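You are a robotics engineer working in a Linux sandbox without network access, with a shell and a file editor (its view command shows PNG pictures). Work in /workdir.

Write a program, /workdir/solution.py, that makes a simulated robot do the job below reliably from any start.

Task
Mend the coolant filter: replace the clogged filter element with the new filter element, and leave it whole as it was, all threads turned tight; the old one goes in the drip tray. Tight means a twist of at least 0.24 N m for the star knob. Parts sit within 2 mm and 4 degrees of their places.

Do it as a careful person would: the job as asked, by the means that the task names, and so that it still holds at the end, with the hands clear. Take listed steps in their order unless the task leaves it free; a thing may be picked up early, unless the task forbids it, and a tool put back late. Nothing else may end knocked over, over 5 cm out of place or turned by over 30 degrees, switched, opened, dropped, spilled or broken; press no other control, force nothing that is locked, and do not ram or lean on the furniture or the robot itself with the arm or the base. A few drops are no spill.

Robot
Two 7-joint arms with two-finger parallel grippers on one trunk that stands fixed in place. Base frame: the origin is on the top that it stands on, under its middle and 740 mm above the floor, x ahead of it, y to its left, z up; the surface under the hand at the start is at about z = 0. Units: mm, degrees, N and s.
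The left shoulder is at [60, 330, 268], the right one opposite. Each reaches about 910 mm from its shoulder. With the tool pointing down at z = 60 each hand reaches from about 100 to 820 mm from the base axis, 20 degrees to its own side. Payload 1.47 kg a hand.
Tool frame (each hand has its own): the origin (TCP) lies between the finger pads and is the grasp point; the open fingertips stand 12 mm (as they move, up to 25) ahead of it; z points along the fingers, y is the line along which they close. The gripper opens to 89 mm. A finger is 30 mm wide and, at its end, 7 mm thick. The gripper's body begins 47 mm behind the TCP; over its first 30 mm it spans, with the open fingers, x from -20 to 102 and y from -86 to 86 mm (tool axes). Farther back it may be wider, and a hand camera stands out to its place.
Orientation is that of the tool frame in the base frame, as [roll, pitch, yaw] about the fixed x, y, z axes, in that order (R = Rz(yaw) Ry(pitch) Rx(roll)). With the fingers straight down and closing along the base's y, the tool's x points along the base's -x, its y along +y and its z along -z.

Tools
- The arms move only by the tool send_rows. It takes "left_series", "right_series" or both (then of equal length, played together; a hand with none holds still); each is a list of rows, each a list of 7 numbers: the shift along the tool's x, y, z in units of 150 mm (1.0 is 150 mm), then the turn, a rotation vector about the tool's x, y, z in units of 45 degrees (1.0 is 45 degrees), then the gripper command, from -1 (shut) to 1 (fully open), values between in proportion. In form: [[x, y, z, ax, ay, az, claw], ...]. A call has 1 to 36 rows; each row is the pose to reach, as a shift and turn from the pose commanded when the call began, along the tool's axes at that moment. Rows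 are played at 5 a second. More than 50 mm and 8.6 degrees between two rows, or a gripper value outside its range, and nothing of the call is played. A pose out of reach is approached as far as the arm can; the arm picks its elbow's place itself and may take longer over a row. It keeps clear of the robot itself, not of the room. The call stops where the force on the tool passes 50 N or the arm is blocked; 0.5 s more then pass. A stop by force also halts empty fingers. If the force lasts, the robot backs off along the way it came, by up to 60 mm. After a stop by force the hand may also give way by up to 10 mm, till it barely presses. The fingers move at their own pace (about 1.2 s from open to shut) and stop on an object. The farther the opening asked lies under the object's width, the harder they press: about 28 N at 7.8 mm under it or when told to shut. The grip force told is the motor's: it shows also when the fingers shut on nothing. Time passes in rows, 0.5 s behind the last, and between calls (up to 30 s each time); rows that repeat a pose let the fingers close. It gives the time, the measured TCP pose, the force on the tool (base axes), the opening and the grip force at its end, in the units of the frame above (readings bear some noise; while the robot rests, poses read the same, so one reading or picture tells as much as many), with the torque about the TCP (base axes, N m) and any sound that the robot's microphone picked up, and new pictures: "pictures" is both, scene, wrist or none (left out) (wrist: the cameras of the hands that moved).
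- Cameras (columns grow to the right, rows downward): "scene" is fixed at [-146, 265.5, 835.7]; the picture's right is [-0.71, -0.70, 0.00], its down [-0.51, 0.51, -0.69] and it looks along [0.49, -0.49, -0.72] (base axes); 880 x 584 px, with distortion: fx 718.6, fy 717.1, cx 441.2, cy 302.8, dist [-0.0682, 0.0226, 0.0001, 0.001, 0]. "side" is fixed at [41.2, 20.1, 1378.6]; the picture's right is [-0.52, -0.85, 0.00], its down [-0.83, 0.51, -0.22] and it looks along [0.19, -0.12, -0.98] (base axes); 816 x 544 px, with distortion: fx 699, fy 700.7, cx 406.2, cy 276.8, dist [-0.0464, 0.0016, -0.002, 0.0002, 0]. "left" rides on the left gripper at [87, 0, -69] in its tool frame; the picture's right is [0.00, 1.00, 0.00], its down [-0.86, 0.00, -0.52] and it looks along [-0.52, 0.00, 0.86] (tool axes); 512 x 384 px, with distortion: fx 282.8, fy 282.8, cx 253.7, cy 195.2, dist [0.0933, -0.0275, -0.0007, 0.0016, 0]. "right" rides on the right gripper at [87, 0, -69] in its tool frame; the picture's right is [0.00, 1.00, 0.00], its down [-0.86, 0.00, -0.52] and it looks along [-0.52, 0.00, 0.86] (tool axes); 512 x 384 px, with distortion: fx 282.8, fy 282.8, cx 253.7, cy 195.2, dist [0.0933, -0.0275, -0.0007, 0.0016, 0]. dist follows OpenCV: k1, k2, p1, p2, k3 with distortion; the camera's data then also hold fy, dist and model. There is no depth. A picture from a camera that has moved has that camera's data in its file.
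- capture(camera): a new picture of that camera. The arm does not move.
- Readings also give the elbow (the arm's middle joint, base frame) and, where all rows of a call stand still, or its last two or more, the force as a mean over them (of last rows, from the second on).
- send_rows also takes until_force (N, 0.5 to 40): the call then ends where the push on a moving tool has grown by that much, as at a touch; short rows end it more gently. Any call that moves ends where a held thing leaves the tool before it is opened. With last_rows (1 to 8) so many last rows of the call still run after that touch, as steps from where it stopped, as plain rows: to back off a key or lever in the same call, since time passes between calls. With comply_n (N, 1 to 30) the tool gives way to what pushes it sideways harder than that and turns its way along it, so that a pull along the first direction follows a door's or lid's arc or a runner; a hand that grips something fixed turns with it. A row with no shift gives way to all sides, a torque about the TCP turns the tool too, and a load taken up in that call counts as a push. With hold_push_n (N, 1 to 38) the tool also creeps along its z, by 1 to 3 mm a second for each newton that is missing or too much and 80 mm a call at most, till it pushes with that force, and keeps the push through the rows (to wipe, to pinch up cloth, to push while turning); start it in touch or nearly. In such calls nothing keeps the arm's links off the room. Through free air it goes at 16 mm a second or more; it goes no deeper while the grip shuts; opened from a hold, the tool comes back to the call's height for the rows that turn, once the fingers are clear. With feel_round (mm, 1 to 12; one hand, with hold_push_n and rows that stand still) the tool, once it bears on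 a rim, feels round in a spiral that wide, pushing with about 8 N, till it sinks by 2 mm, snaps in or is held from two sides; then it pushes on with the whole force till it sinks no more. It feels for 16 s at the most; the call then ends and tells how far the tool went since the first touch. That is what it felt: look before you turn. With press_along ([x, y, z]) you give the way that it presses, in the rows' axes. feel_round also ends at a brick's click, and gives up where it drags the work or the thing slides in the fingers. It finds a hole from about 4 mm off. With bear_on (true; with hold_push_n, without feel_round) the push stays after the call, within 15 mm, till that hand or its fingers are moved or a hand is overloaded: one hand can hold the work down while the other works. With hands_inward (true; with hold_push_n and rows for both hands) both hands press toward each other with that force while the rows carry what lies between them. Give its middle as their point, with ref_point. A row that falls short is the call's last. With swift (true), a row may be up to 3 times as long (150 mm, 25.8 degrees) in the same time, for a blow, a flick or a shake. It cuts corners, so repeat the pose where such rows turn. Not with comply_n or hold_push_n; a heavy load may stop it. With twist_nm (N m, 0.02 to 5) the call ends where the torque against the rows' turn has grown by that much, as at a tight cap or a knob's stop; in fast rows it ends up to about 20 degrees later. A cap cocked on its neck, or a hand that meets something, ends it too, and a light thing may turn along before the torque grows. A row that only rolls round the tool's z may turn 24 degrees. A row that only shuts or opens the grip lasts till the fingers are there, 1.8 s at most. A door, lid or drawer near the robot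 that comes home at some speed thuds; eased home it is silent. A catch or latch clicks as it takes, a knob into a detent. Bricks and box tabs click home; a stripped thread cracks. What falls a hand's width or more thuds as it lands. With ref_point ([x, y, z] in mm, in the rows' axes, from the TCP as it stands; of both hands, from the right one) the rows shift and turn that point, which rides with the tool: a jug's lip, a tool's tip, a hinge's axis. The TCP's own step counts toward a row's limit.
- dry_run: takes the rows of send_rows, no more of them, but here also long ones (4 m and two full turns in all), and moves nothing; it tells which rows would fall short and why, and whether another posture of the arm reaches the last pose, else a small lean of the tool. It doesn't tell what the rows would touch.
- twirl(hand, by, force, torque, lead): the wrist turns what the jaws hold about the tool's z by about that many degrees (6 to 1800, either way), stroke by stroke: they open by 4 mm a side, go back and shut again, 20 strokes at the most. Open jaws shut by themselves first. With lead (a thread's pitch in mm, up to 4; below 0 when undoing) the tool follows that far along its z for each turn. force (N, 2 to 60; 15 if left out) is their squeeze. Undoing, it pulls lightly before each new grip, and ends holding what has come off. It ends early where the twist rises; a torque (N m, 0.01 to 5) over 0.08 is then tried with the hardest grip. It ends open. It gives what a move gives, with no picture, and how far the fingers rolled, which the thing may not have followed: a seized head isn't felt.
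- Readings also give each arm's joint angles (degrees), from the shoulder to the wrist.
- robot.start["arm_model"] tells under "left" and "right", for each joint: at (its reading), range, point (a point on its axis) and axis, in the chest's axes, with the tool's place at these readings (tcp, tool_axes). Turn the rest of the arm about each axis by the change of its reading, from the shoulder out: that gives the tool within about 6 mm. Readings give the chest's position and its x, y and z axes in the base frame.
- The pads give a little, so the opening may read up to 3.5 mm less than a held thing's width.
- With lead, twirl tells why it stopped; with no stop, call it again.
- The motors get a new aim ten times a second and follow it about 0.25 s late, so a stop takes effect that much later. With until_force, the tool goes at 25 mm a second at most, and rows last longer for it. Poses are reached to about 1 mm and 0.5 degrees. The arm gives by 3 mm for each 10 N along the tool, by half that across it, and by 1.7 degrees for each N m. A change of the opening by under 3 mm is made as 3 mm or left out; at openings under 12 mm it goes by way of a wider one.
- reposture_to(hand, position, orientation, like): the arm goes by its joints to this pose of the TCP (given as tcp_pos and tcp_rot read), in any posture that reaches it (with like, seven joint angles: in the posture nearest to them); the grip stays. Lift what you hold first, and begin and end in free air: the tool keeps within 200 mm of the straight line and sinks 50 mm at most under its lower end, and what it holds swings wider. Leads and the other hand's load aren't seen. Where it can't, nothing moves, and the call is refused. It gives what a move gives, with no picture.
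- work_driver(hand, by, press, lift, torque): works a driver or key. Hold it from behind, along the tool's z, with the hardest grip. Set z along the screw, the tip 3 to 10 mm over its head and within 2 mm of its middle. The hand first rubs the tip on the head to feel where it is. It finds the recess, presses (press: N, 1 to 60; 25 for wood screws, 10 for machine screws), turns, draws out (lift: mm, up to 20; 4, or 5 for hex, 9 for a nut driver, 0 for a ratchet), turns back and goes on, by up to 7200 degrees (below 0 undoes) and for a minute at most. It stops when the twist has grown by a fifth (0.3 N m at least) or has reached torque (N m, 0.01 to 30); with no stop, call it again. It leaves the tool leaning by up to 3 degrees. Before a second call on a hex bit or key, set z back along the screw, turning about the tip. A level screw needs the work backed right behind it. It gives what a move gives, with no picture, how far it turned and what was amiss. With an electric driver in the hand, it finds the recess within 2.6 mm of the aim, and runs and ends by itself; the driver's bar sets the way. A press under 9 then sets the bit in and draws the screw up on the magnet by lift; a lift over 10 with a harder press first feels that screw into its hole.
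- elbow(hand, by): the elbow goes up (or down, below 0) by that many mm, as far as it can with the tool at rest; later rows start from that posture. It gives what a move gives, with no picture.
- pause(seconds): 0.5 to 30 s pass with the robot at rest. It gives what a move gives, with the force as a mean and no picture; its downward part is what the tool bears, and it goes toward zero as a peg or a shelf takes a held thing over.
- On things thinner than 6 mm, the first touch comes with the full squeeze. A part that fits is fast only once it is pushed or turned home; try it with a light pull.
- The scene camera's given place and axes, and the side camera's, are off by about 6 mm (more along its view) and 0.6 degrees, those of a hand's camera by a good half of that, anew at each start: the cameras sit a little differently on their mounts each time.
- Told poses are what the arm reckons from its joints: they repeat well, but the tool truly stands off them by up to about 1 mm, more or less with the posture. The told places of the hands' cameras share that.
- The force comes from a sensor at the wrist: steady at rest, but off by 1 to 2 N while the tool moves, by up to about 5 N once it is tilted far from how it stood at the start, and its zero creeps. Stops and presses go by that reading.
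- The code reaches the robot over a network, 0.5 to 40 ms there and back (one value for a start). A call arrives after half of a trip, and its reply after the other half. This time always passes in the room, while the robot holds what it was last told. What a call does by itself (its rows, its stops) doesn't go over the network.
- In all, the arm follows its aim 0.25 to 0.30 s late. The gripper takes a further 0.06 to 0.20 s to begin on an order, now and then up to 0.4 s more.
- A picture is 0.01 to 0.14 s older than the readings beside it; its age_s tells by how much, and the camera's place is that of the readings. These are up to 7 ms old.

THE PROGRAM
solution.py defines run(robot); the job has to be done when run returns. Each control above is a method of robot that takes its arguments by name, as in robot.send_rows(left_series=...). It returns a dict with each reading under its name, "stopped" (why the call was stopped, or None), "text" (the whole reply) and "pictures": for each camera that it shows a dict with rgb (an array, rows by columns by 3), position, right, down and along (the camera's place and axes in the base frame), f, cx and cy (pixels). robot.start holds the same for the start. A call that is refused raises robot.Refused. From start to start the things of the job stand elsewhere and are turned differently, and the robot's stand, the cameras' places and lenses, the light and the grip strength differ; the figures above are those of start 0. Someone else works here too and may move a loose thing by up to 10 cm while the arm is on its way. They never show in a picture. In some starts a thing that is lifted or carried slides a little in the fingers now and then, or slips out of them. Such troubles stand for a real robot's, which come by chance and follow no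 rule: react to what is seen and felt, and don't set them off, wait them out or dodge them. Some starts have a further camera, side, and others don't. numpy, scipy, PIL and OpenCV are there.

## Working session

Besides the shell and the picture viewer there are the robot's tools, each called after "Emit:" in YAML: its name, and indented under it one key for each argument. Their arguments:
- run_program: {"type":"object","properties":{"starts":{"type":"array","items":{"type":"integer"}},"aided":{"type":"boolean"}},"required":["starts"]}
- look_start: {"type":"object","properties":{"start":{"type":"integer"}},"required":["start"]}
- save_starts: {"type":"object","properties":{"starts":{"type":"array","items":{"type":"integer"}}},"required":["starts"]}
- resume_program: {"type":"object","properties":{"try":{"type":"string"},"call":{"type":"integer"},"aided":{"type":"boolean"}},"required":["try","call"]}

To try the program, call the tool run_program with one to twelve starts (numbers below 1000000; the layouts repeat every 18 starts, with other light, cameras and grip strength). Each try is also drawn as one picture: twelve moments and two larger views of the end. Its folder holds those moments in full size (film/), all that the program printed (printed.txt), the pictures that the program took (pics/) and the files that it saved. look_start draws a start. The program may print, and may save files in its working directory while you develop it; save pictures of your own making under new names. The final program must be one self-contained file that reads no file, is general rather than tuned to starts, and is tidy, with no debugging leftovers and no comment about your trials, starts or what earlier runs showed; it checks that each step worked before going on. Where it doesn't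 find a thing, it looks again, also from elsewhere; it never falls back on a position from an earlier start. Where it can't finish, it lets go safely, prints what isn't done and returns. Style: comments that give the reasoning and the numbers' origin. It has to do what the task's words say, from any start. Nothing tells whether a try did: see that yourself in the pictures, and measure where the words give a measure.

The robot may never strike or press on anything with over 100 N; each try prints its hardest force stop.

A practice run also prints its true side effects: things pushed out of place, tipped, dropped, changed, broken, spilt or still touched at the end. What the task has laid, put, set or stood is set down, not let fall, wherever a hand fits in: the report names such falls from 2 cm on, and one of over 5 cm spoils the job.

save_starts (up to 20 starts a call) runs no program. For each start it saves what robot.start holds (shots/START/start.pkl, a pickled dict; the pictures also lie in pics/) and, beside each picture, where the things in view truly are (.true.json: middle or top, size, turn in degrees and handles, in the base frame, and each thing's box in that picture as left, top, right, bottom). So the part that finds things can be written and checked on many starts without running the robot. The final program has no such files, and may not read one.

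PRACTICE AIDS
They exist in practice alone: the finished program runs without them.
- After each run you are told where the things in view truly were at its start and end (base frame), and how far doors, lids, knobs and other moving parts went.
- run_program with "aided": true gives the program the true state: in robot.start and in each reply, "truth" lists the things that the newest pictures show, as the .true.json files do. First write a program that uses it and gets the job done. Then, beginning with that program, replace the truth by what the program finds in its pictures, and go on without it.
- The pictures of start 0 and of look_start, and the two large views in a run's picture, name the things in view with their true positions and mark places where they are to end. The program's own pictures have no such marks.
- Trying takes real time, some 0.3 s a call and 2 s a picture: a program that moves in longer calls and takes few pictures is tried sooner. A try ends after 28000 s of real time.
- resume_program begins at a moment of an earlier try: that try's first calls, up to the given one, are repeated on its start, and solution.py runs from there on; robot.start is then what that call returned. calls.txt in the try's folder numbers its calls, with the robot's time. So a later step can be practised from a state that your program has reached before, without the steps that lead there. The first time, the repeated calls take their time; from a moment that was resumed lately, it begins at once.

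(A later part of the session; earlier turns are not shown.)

View /workdir/v/sc1.png

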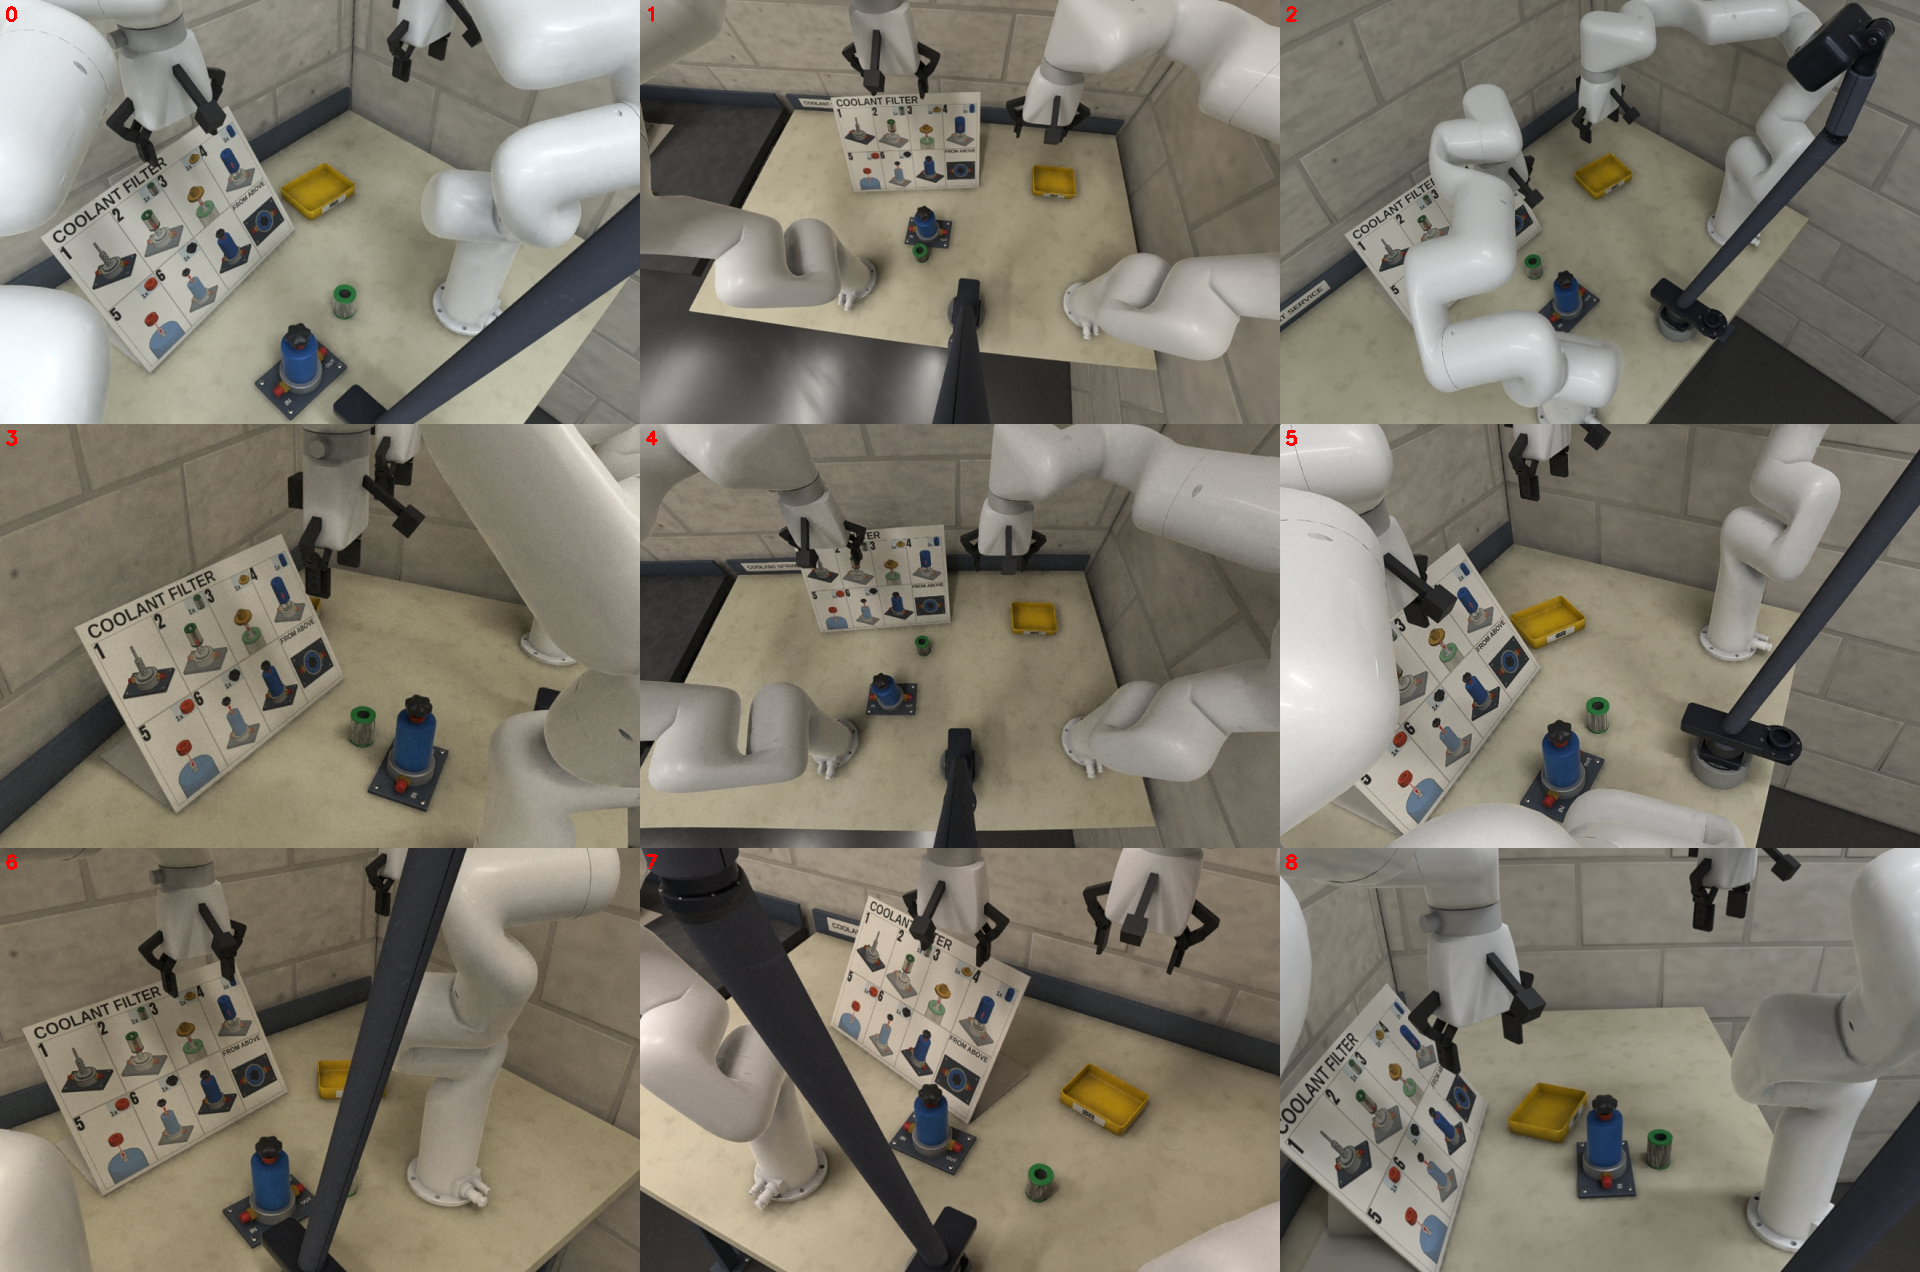

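View /workdir/v/sc2.png

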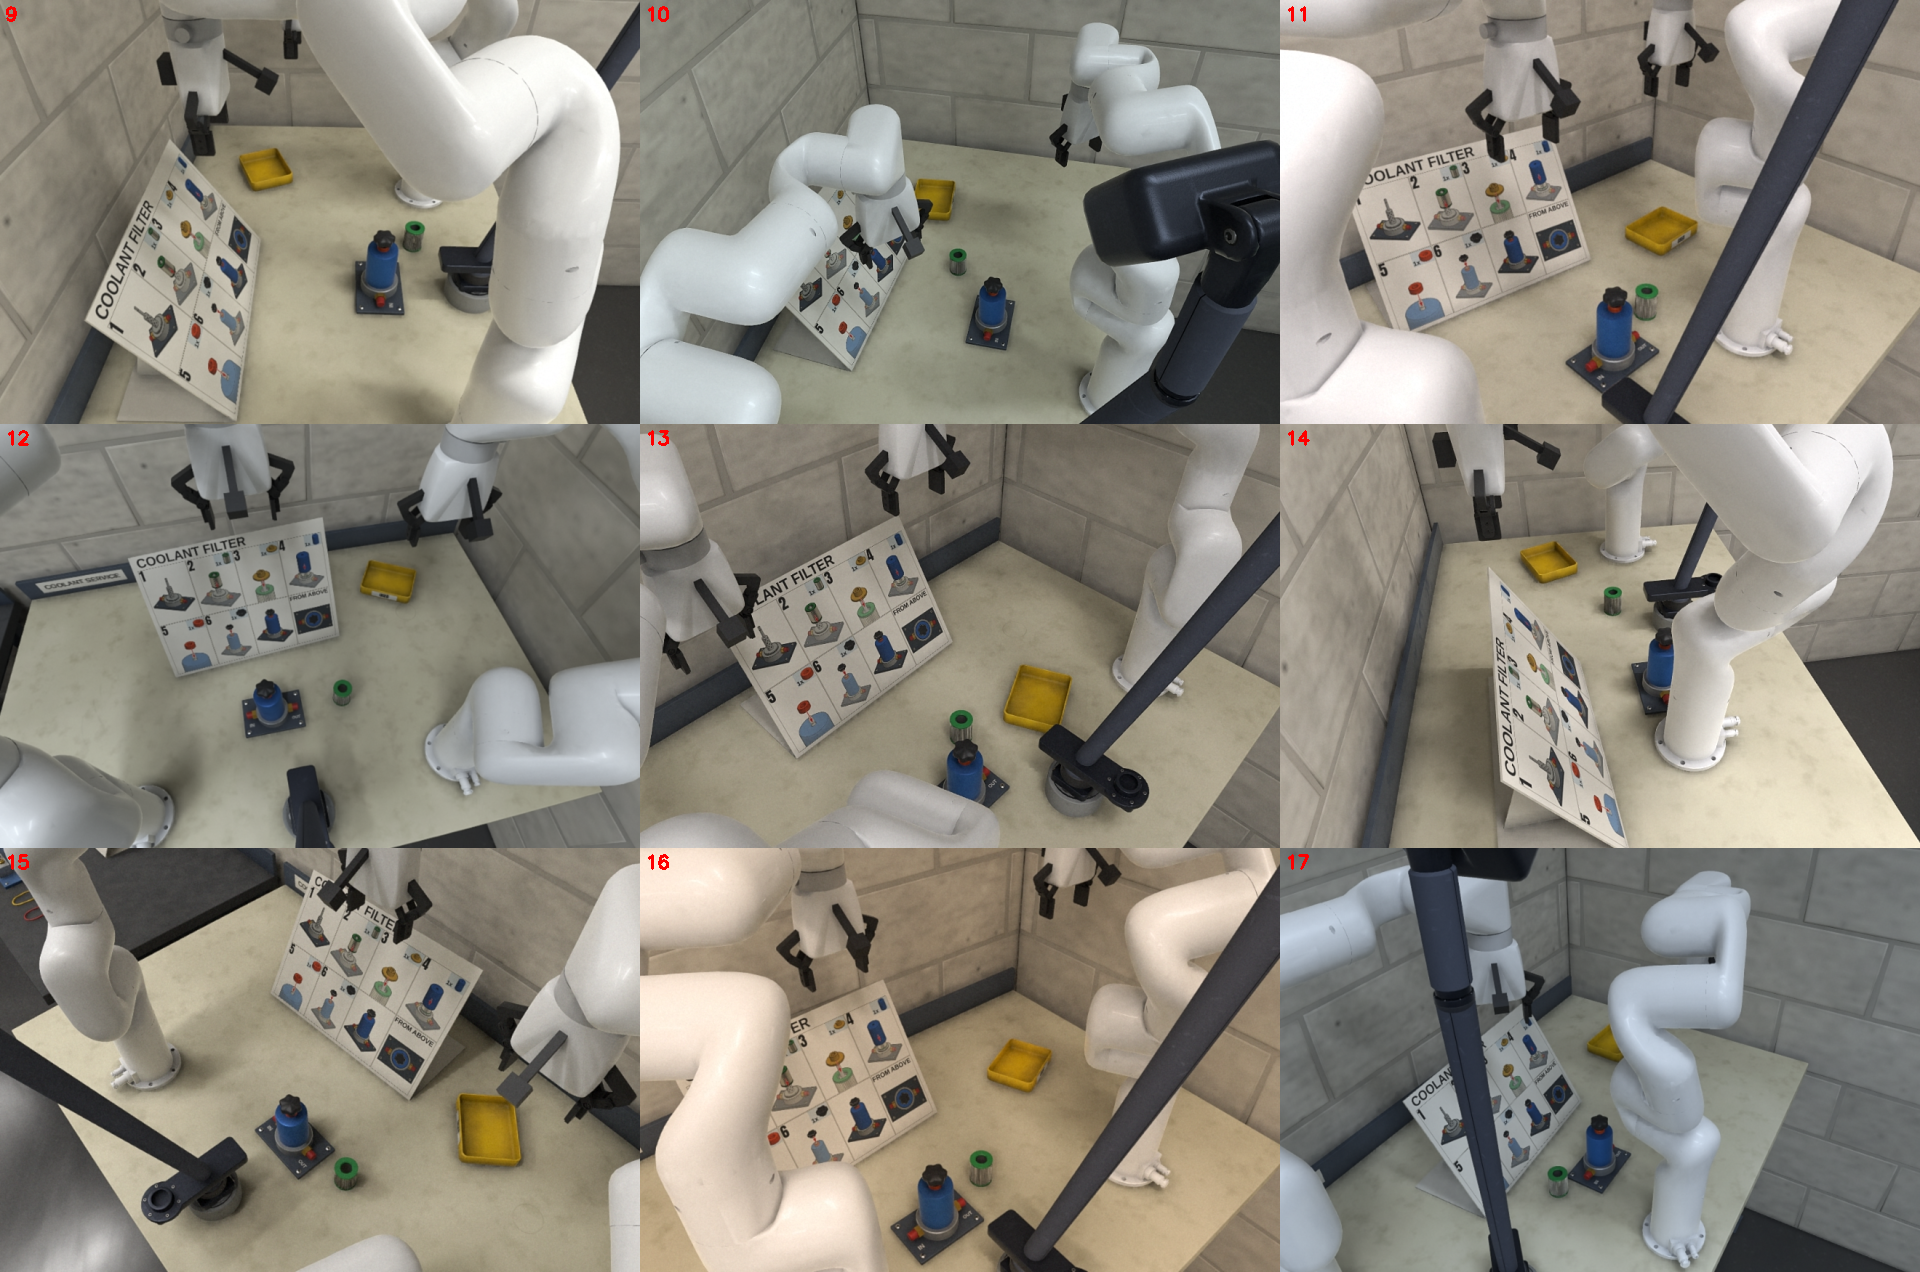

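View /workdir/v/leaf.png

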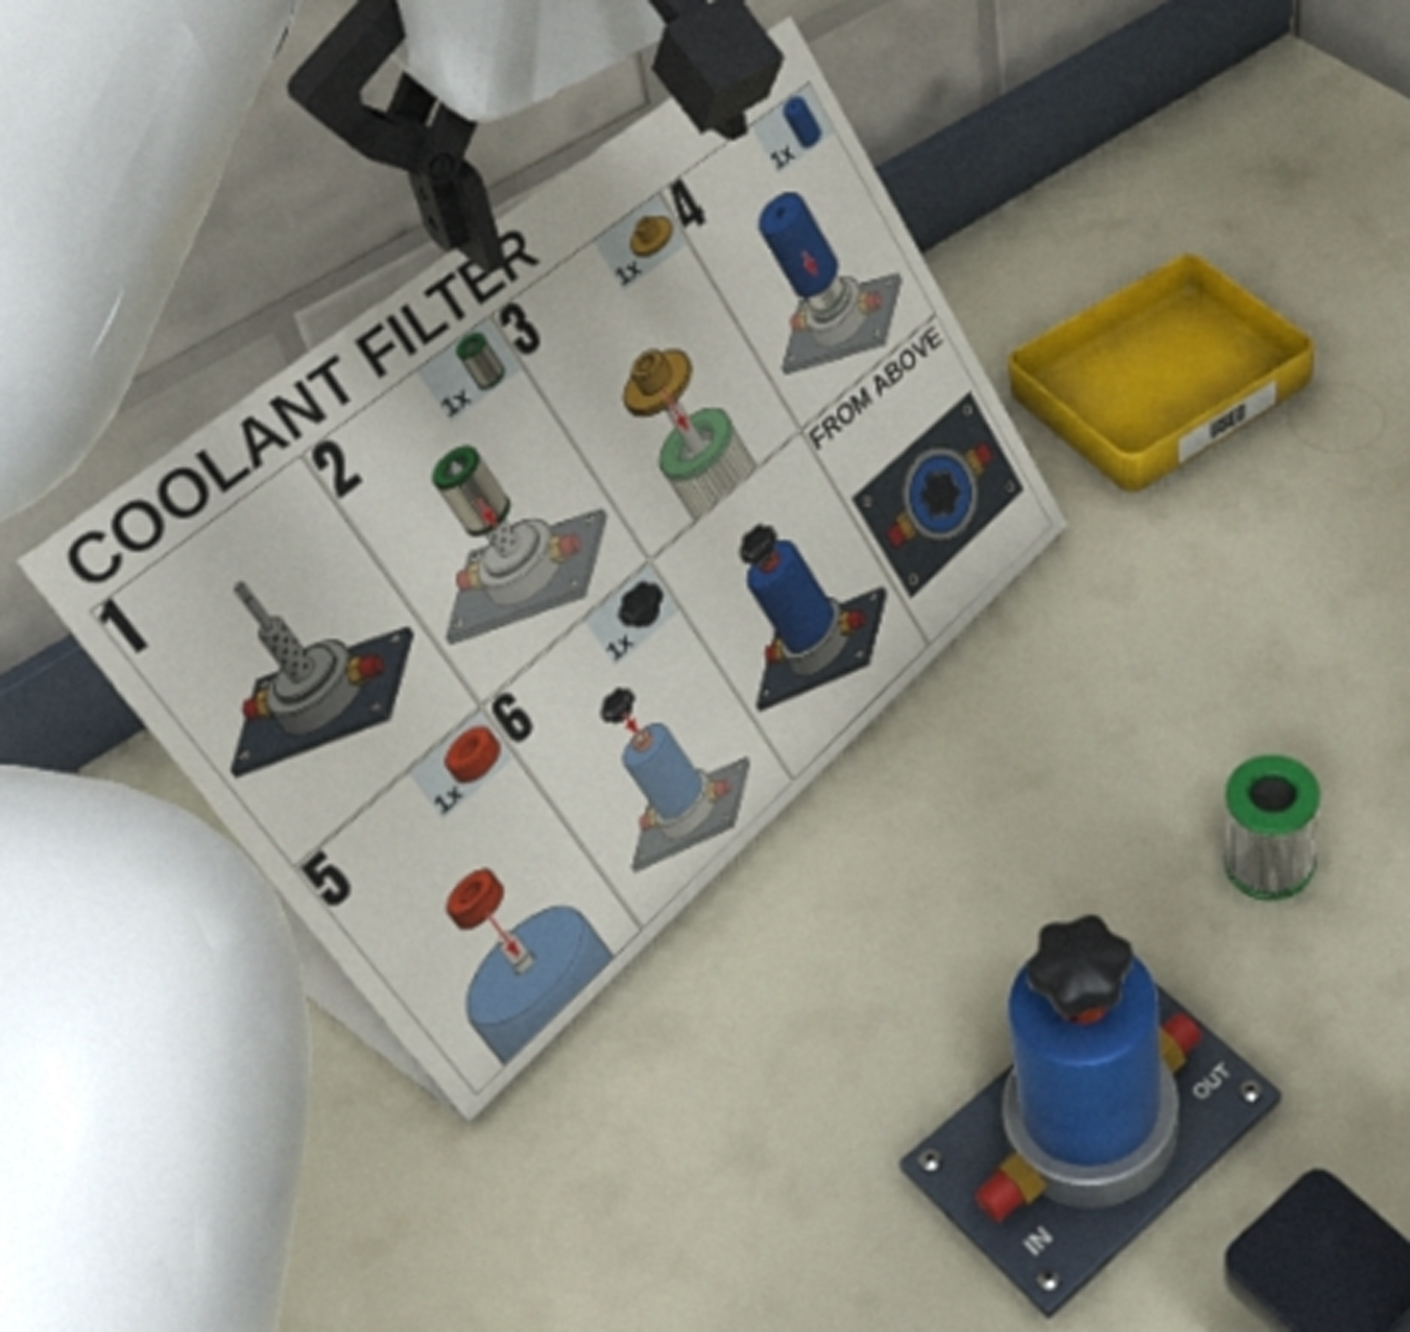

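View /workdir/v/sd1.png

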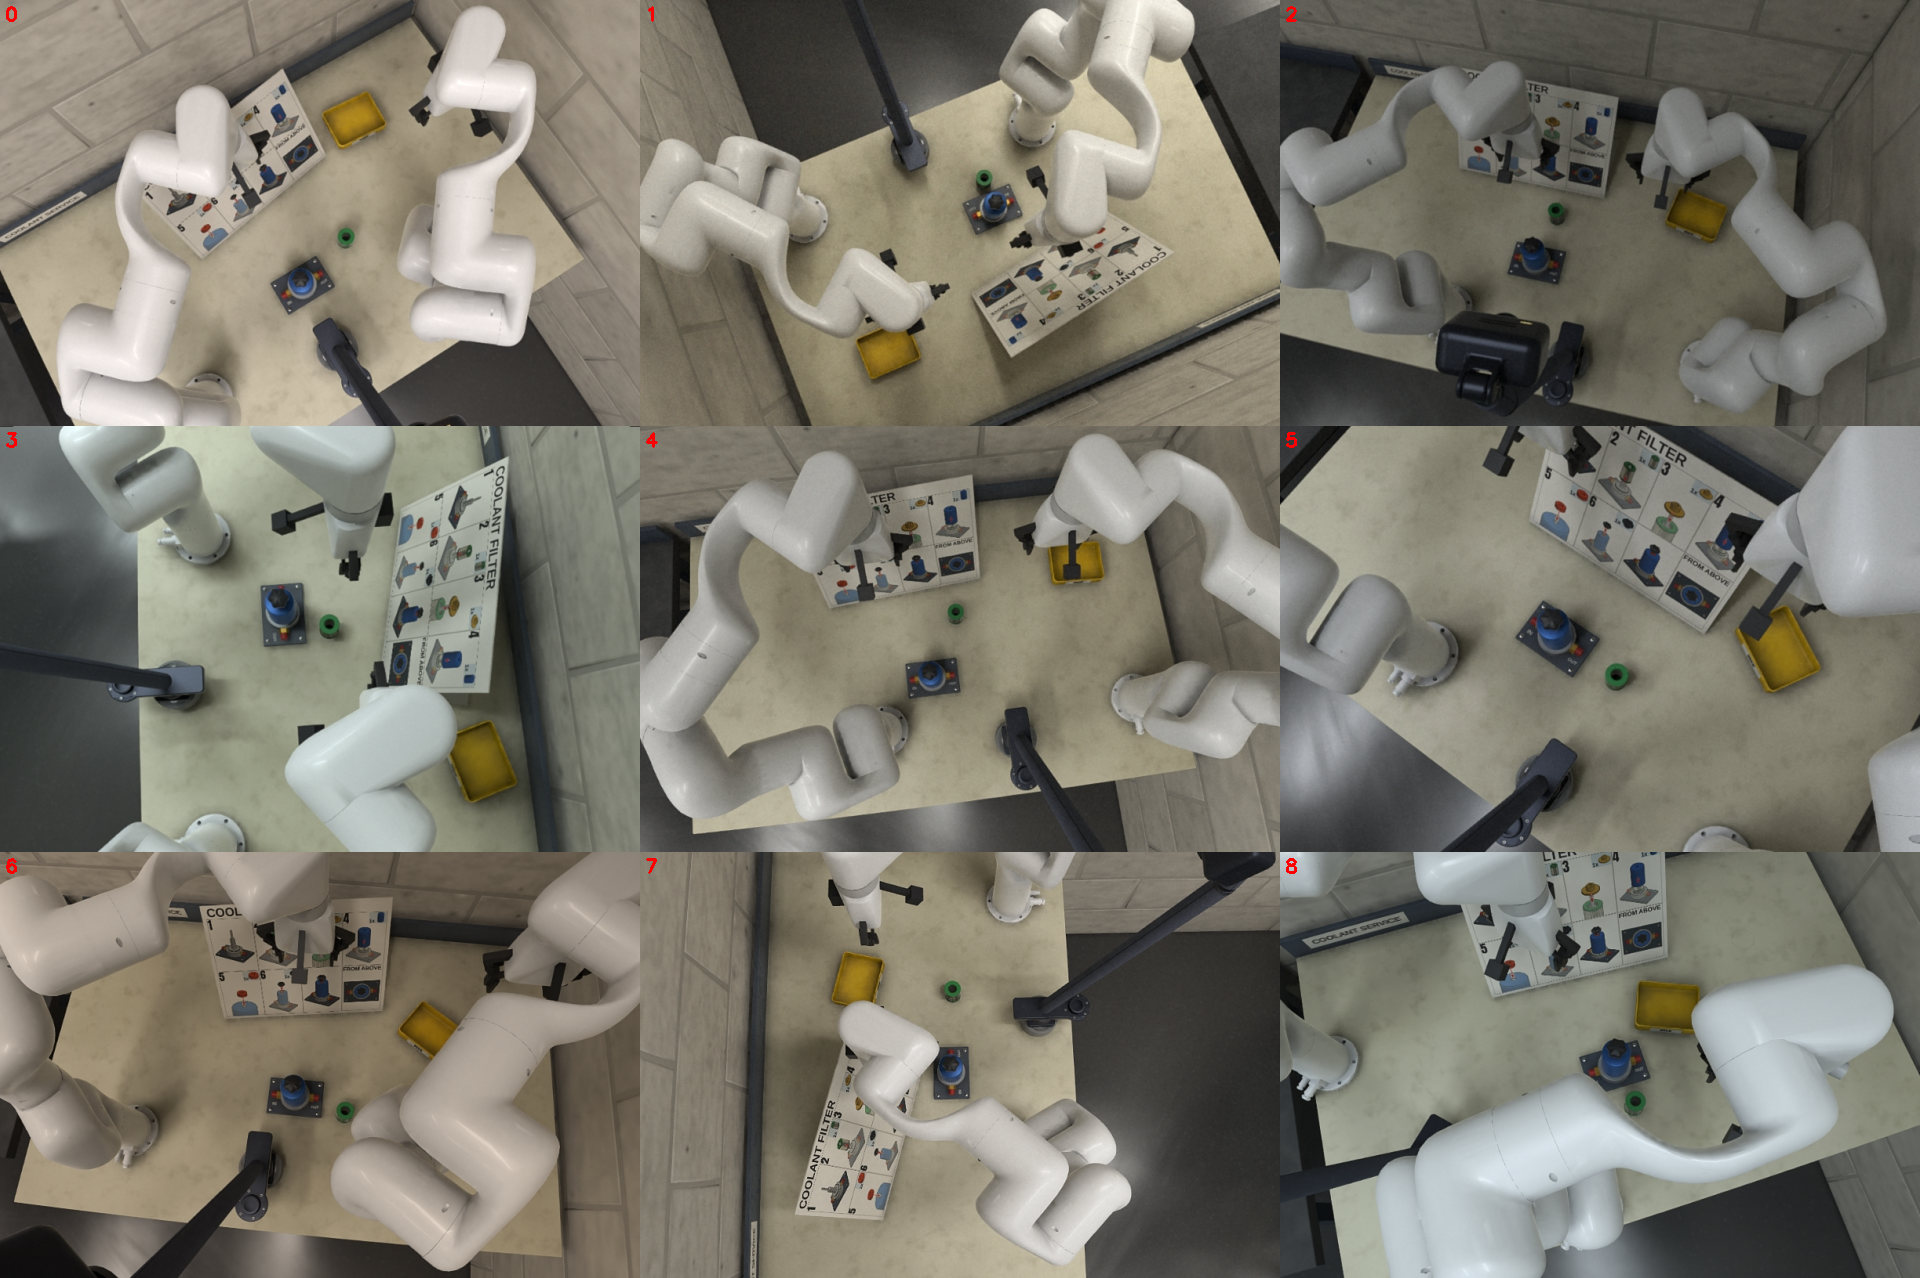

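View /workdir/v/sd2.png

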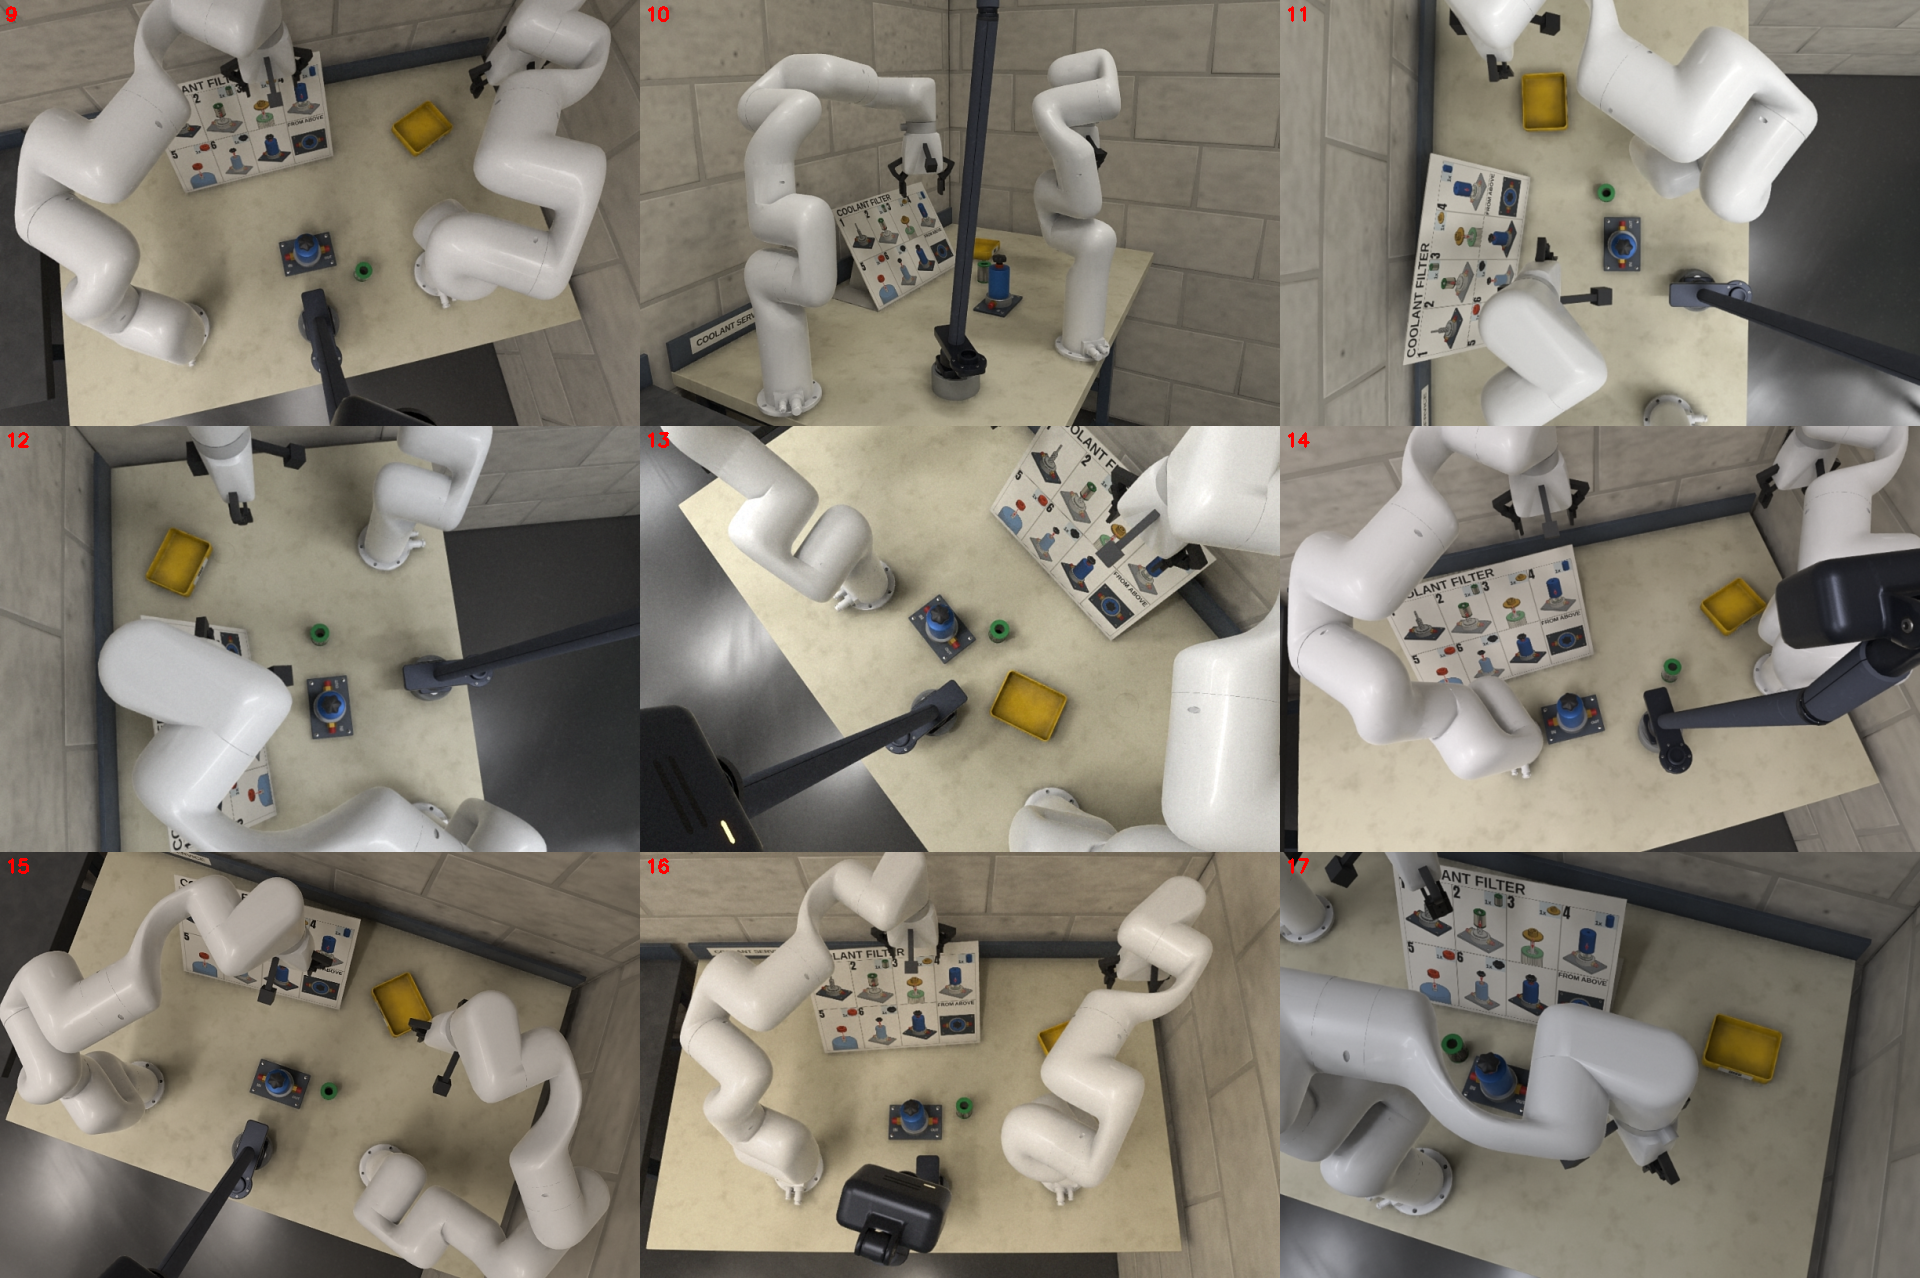

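```bash
cd /workdir && mkdir -p dev && cat > dev/lib0.py <<'E'
import numpy as np, cv2, json, pickle
from scipy.spatial.transform import Rotation as Rot

def down(yaw):
    return Rot.from_euler('xyz',[180,0,yaw],degrees=True)

class Arm:
    def __init__(s,robot,hand):
        s.robot,s.hand=robot,hand; s.r=robot.start; s.claw=1.0 if s.r[hand+'_opening']>85 else s.r[hand+'_opening']/44.5-1
    @property
    def pos(s): return np.array(s.r[s.hand+'_tcp_pos'],float)
    @property
    def rot(s): return Rot.from_euler('xyz',s.r[s.hand+'_tcp_rot'],degrees=True)
    @property
    def yaw(s): return s.r[s.hand+'_tcp_rot'][2]
    def show(s,tag):
        r=s.r;h=s.hand
        print(tag,'t',r['time_s'],r[h+'_tcp_pos'],r[h+'_tcp_rot'],'F',r[h+'_wrist_force'],'T',r[h+'_torque'],'op',r[h+'_opening'],r[h+'_grasp_force'],'q',r[h+'_joint angles'],'stop',r['stopped'])
    def send(s,rows,**k):
        s.r=s.robot.send_rows(**{s.hand+'_series':[[float(x) for x in r] for r in rows]},**k); return s.r
    def rows(s,p,turn=0,R=None,step=40,n=None):
        R0=s.rot
        d=R0.inv().apply(np.array(p,float)-s.pos)
        if R is None: R=down(s.yaw+turn)
        if abs(turn)>1:
            rv=(R0.inv()*Rot.from_euler('z',-turn,degrees=True)*R).as_rotvec(degrees=True)
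            n=n or int(max(1,np.ceil(np.linalg.norm(d)/step),np.ceil(abs(turn)/8)))
            return [list(d*i/n/150)+list((Rot.from_rotvec(rv*i/n,degrees=True)*Rot.from_euler('z',-turn*i/n,degrees=True)).as_rotvec(degrees=True)/45)+[s.claw] for i in range(1,n+1)]
        rv=(R0.inv()*R).as_rotvec(degrees=True)
        n=n or int(max(1,np.ceil(np.linalg.norm(d)/step),np.ceil(np.linalg.norm(rv)/8)))
        return [list(d*i/n/150)+list(rv*i/n/45)+[s.claw] for i in range(1,n+1)]
    def go(s,p,turn=0,R=None,step=40,**k):
        return s.send(s.rows(p,turn,R,step),**k)
    def grip(s,w,**k):
        s.claw=float(np.clip(w/44.5-1,-1,1)); return s.send([[0]*6+[s.claw]],**k)
    def pic(s,name=None):
        r=s.robot.capture(camera=s.hand); return r
E
cat dev/lib0.py > solution.py && cat >> solution.py <<'E'

def run(robot):
    a=Arm(robot,'right')
    print(robot.start.keys()); print(robot.start['truth'])
    print([m for m in dir(robot) if not m.startswith('_')])
    T={t['name']:t for t in (robot.start['truth'] if isinstance(robot.start['truth'],list) else robot.start['truth']['things'])}
    c=np.array(T['filter housing']['centre'])
    print(robot.dry_run(right_series=a.rows([c[0],c[1],300],90,n=1)))
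    print(robot.dry_run(right_series=a.rows([c[0],c[1],300],-90,n=1)))
    a.go([250,-250,350],120); a.show('a')
    print(a.r['text'])
    a.go([c[0],c[1],260],0,pictures='wrist'); a.show('b')
    print(a.r['text'], a.r['pictures'].keys())
    a.go([c[0],c[1],180],0,pictures='wrist'); a.show('c')
    for i in range(3):
        a.go([c[0],c[1],180],50,pictures='wrist'); a.show('d')
    r=a.pic(); print(r.keys(), r['text'])
    a.go([300,-150,200],0); a.show('e')
    for w in (89,70,58,42,35,22,16,0):
        a.go([300,-150,35]); a.grip(w); a.show('w%d'%w)
        a.go([300,-150,5],step=2,until_force=3); a.show('touch')
        print(a.r['text'].split('\n')[0])
        a.go([300,-150,35],pictures='wrist')
E
```

```text
(no output)
```

Emit:
run_program:
  starts: [0]
  aided: true

```text
start 0: the program ran to its end; ended at 53 s after 42 calls; force stops 0; side effects: none; picture: runs/002_start0/film.png
truly, at the start (base frame, mm): new filter element middle [221.0, -162.0, 28.0], turned 152.0 degrees; filter housing middle [180.0, -10.0, 71.0], turned -90.0 degrees; sealing collar middle [180.0, -10.0, 116.0], turned -90.0 degrees; star knob middle [180.0, -10.0, 132.0], turned -90.0 degrees; tray top [481.0, -351.0, 4.0], turned -94.0 degrees; leaflet middle [499.0, -16.0, 133.0], turned -80.0 degrees; drip tray middle [481.0, -351.0, 15.0], turned -94.0 degrees
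truly, at the end (base frame, mm): new filter element middle [220.0, -162.0, 28.0], turned 152.0 degrees; filter housing middle [180.0, -10.0, 71.0], turned -90.0 degrees; sealing collar middle [180.0, -10.0, 116.0], turned -90.0 degrees; star knob middle [180.0, -10.0, 132.0], turned -90.0 degrees; tray top [481.0, -351.0, 4.0], turned -94.0 degrees; leaflet middle [499.0, -16.0, 133.0], turned -80.0 degrees; drip tray middle [481.0, -351.0, 15.0], turned -94.0 degrees
 as the tool got
time_s: 28.9
w42 t 31.6 [300.6, -150.7, 34.7] [-179.7, 0.2, 90.0] F [-0.1, -0.1, 0.0] T [0.01, -0.02, -0.01] op 41.9 0.0 q [14.0, -7.3, 24.5, 163.2, 7.5, 24.0, -58.6] stop None
touch t 33.6 [300.1, -149.7, 23.8] [-179.8, 0.2, 90.0] F [0.1, -0.2, 0.6] T [0.04, 0.02, 0.0] op 41.9 0.1 q [13.3, -4.4, 24.9, 163.3, 5.2, 21.1, -56.8] stop stopped in row 7 (right hand): the force on the tool changed by as much as was asked; the commanded pose now lies on the row's line, as far along as the tool got
time_s: 33.6
w35 t 36.1 [300.3, -149.7, 34.7] [-179.7, 0.2, 90.1] F [0.1, 0.1, 0.0] T [-0.02, 0.02, -0.01] op 34.7 0.1 q [14.0, -7.2, 24.6, 163.0, 7.4, 24.0, -58.4] stop None
touch t 38.0 [299.8, -150.1, 24.5] [180.0, -0.1, 90.0] F [0.0, 0.0, 0.4] T [0.01, -0.01, 0.0] op 34.7 0.2 q [13.4, -4.8, 24.8, 163.6, 5.9, 20.8, -57.4] stop stopped in row 7 (right hand): the force on the tool changed by as much as was asked; the commanded pose now lies on the row's line, as far along as the tool got
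time_s: 38.0
w22 t 40.7 [300.1, -150.3, 35.1] [179.7, 0.2, 90.0] F [0.2, 0.0, 0.0] T [0.0, 0.03, -0.02] op 22.0 0.1 q [14.0, -7.6, 24.8, 163.5, 7.0, 23.5, -57.8] stop None
touch t 42.8 [300.6, -149.9, 25.0] [-179.9, -0.1, 90.0] F [0.3, 0.0, 0.5] T [0.01, 0.03, 0.0] op 22.0 0.3 q [13.4, -4.8, 24.8, 163.4, 5.9, 21.1, -57.4] stop stopped in row 7 (right hand): the force on the tool changed by as much as was asked; the commanded pose now lies on the row's line, as far along as the tool got
time_s: 42.8
w16 t 45.2 [299.6, -150.0, 34.9] [179.7, 0.3, 90.0] F [0.2, -0.2, 0.3] T [0.03, 0.03, -0.01] op 16.1 0.1 q [14.0, -7.6, 24.9, 163.5, 7.0, 23.5, -57.7] stop None
touch t 47.1 [300.2, -149.6, 25.2] [179.8, 0.3, 90.0] F [0.3, -0.3, 0.5] T [0.05, 0.06, 0.0] op 16.1 0.0 q [13.2, -4.9, 25.2, 163.5, 4.8, 21.0, -56.2] stop stopped in row 7 (right hand): the force on the tool changed by as much as was asked; the commanded pose now lies on the row's line, as far along as the tool got
time_s: 47.1
w0 t 49.9 [299.9, -150.0, 35.4] [-179.9, -0.1, 90.0] F [-0.2, -0.2, 0.1] T [0.03, -0.03, -0.01] op 0.0 22.8 q [14.2, -7.6, 24.5, 163.4, 8.1, 23.8, -59.0] stop None
touch t 52.1 [300.1, -149.5, 24.3] [-179.9, -0.1, 90.0] F [0.2, -0.1, 0.4] T [0.03, 0.01, 0.0] op 0.0 22.1 q [13.3, -4.5, 24.9, 163.4, 5.7, 20.8, -57.2] stop stopped in row 8 (right hand): the force on the tool changed by as much as was asked; the commanded pose now lies on the row's line, as far along as the tool got
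time_s: 52.1
```

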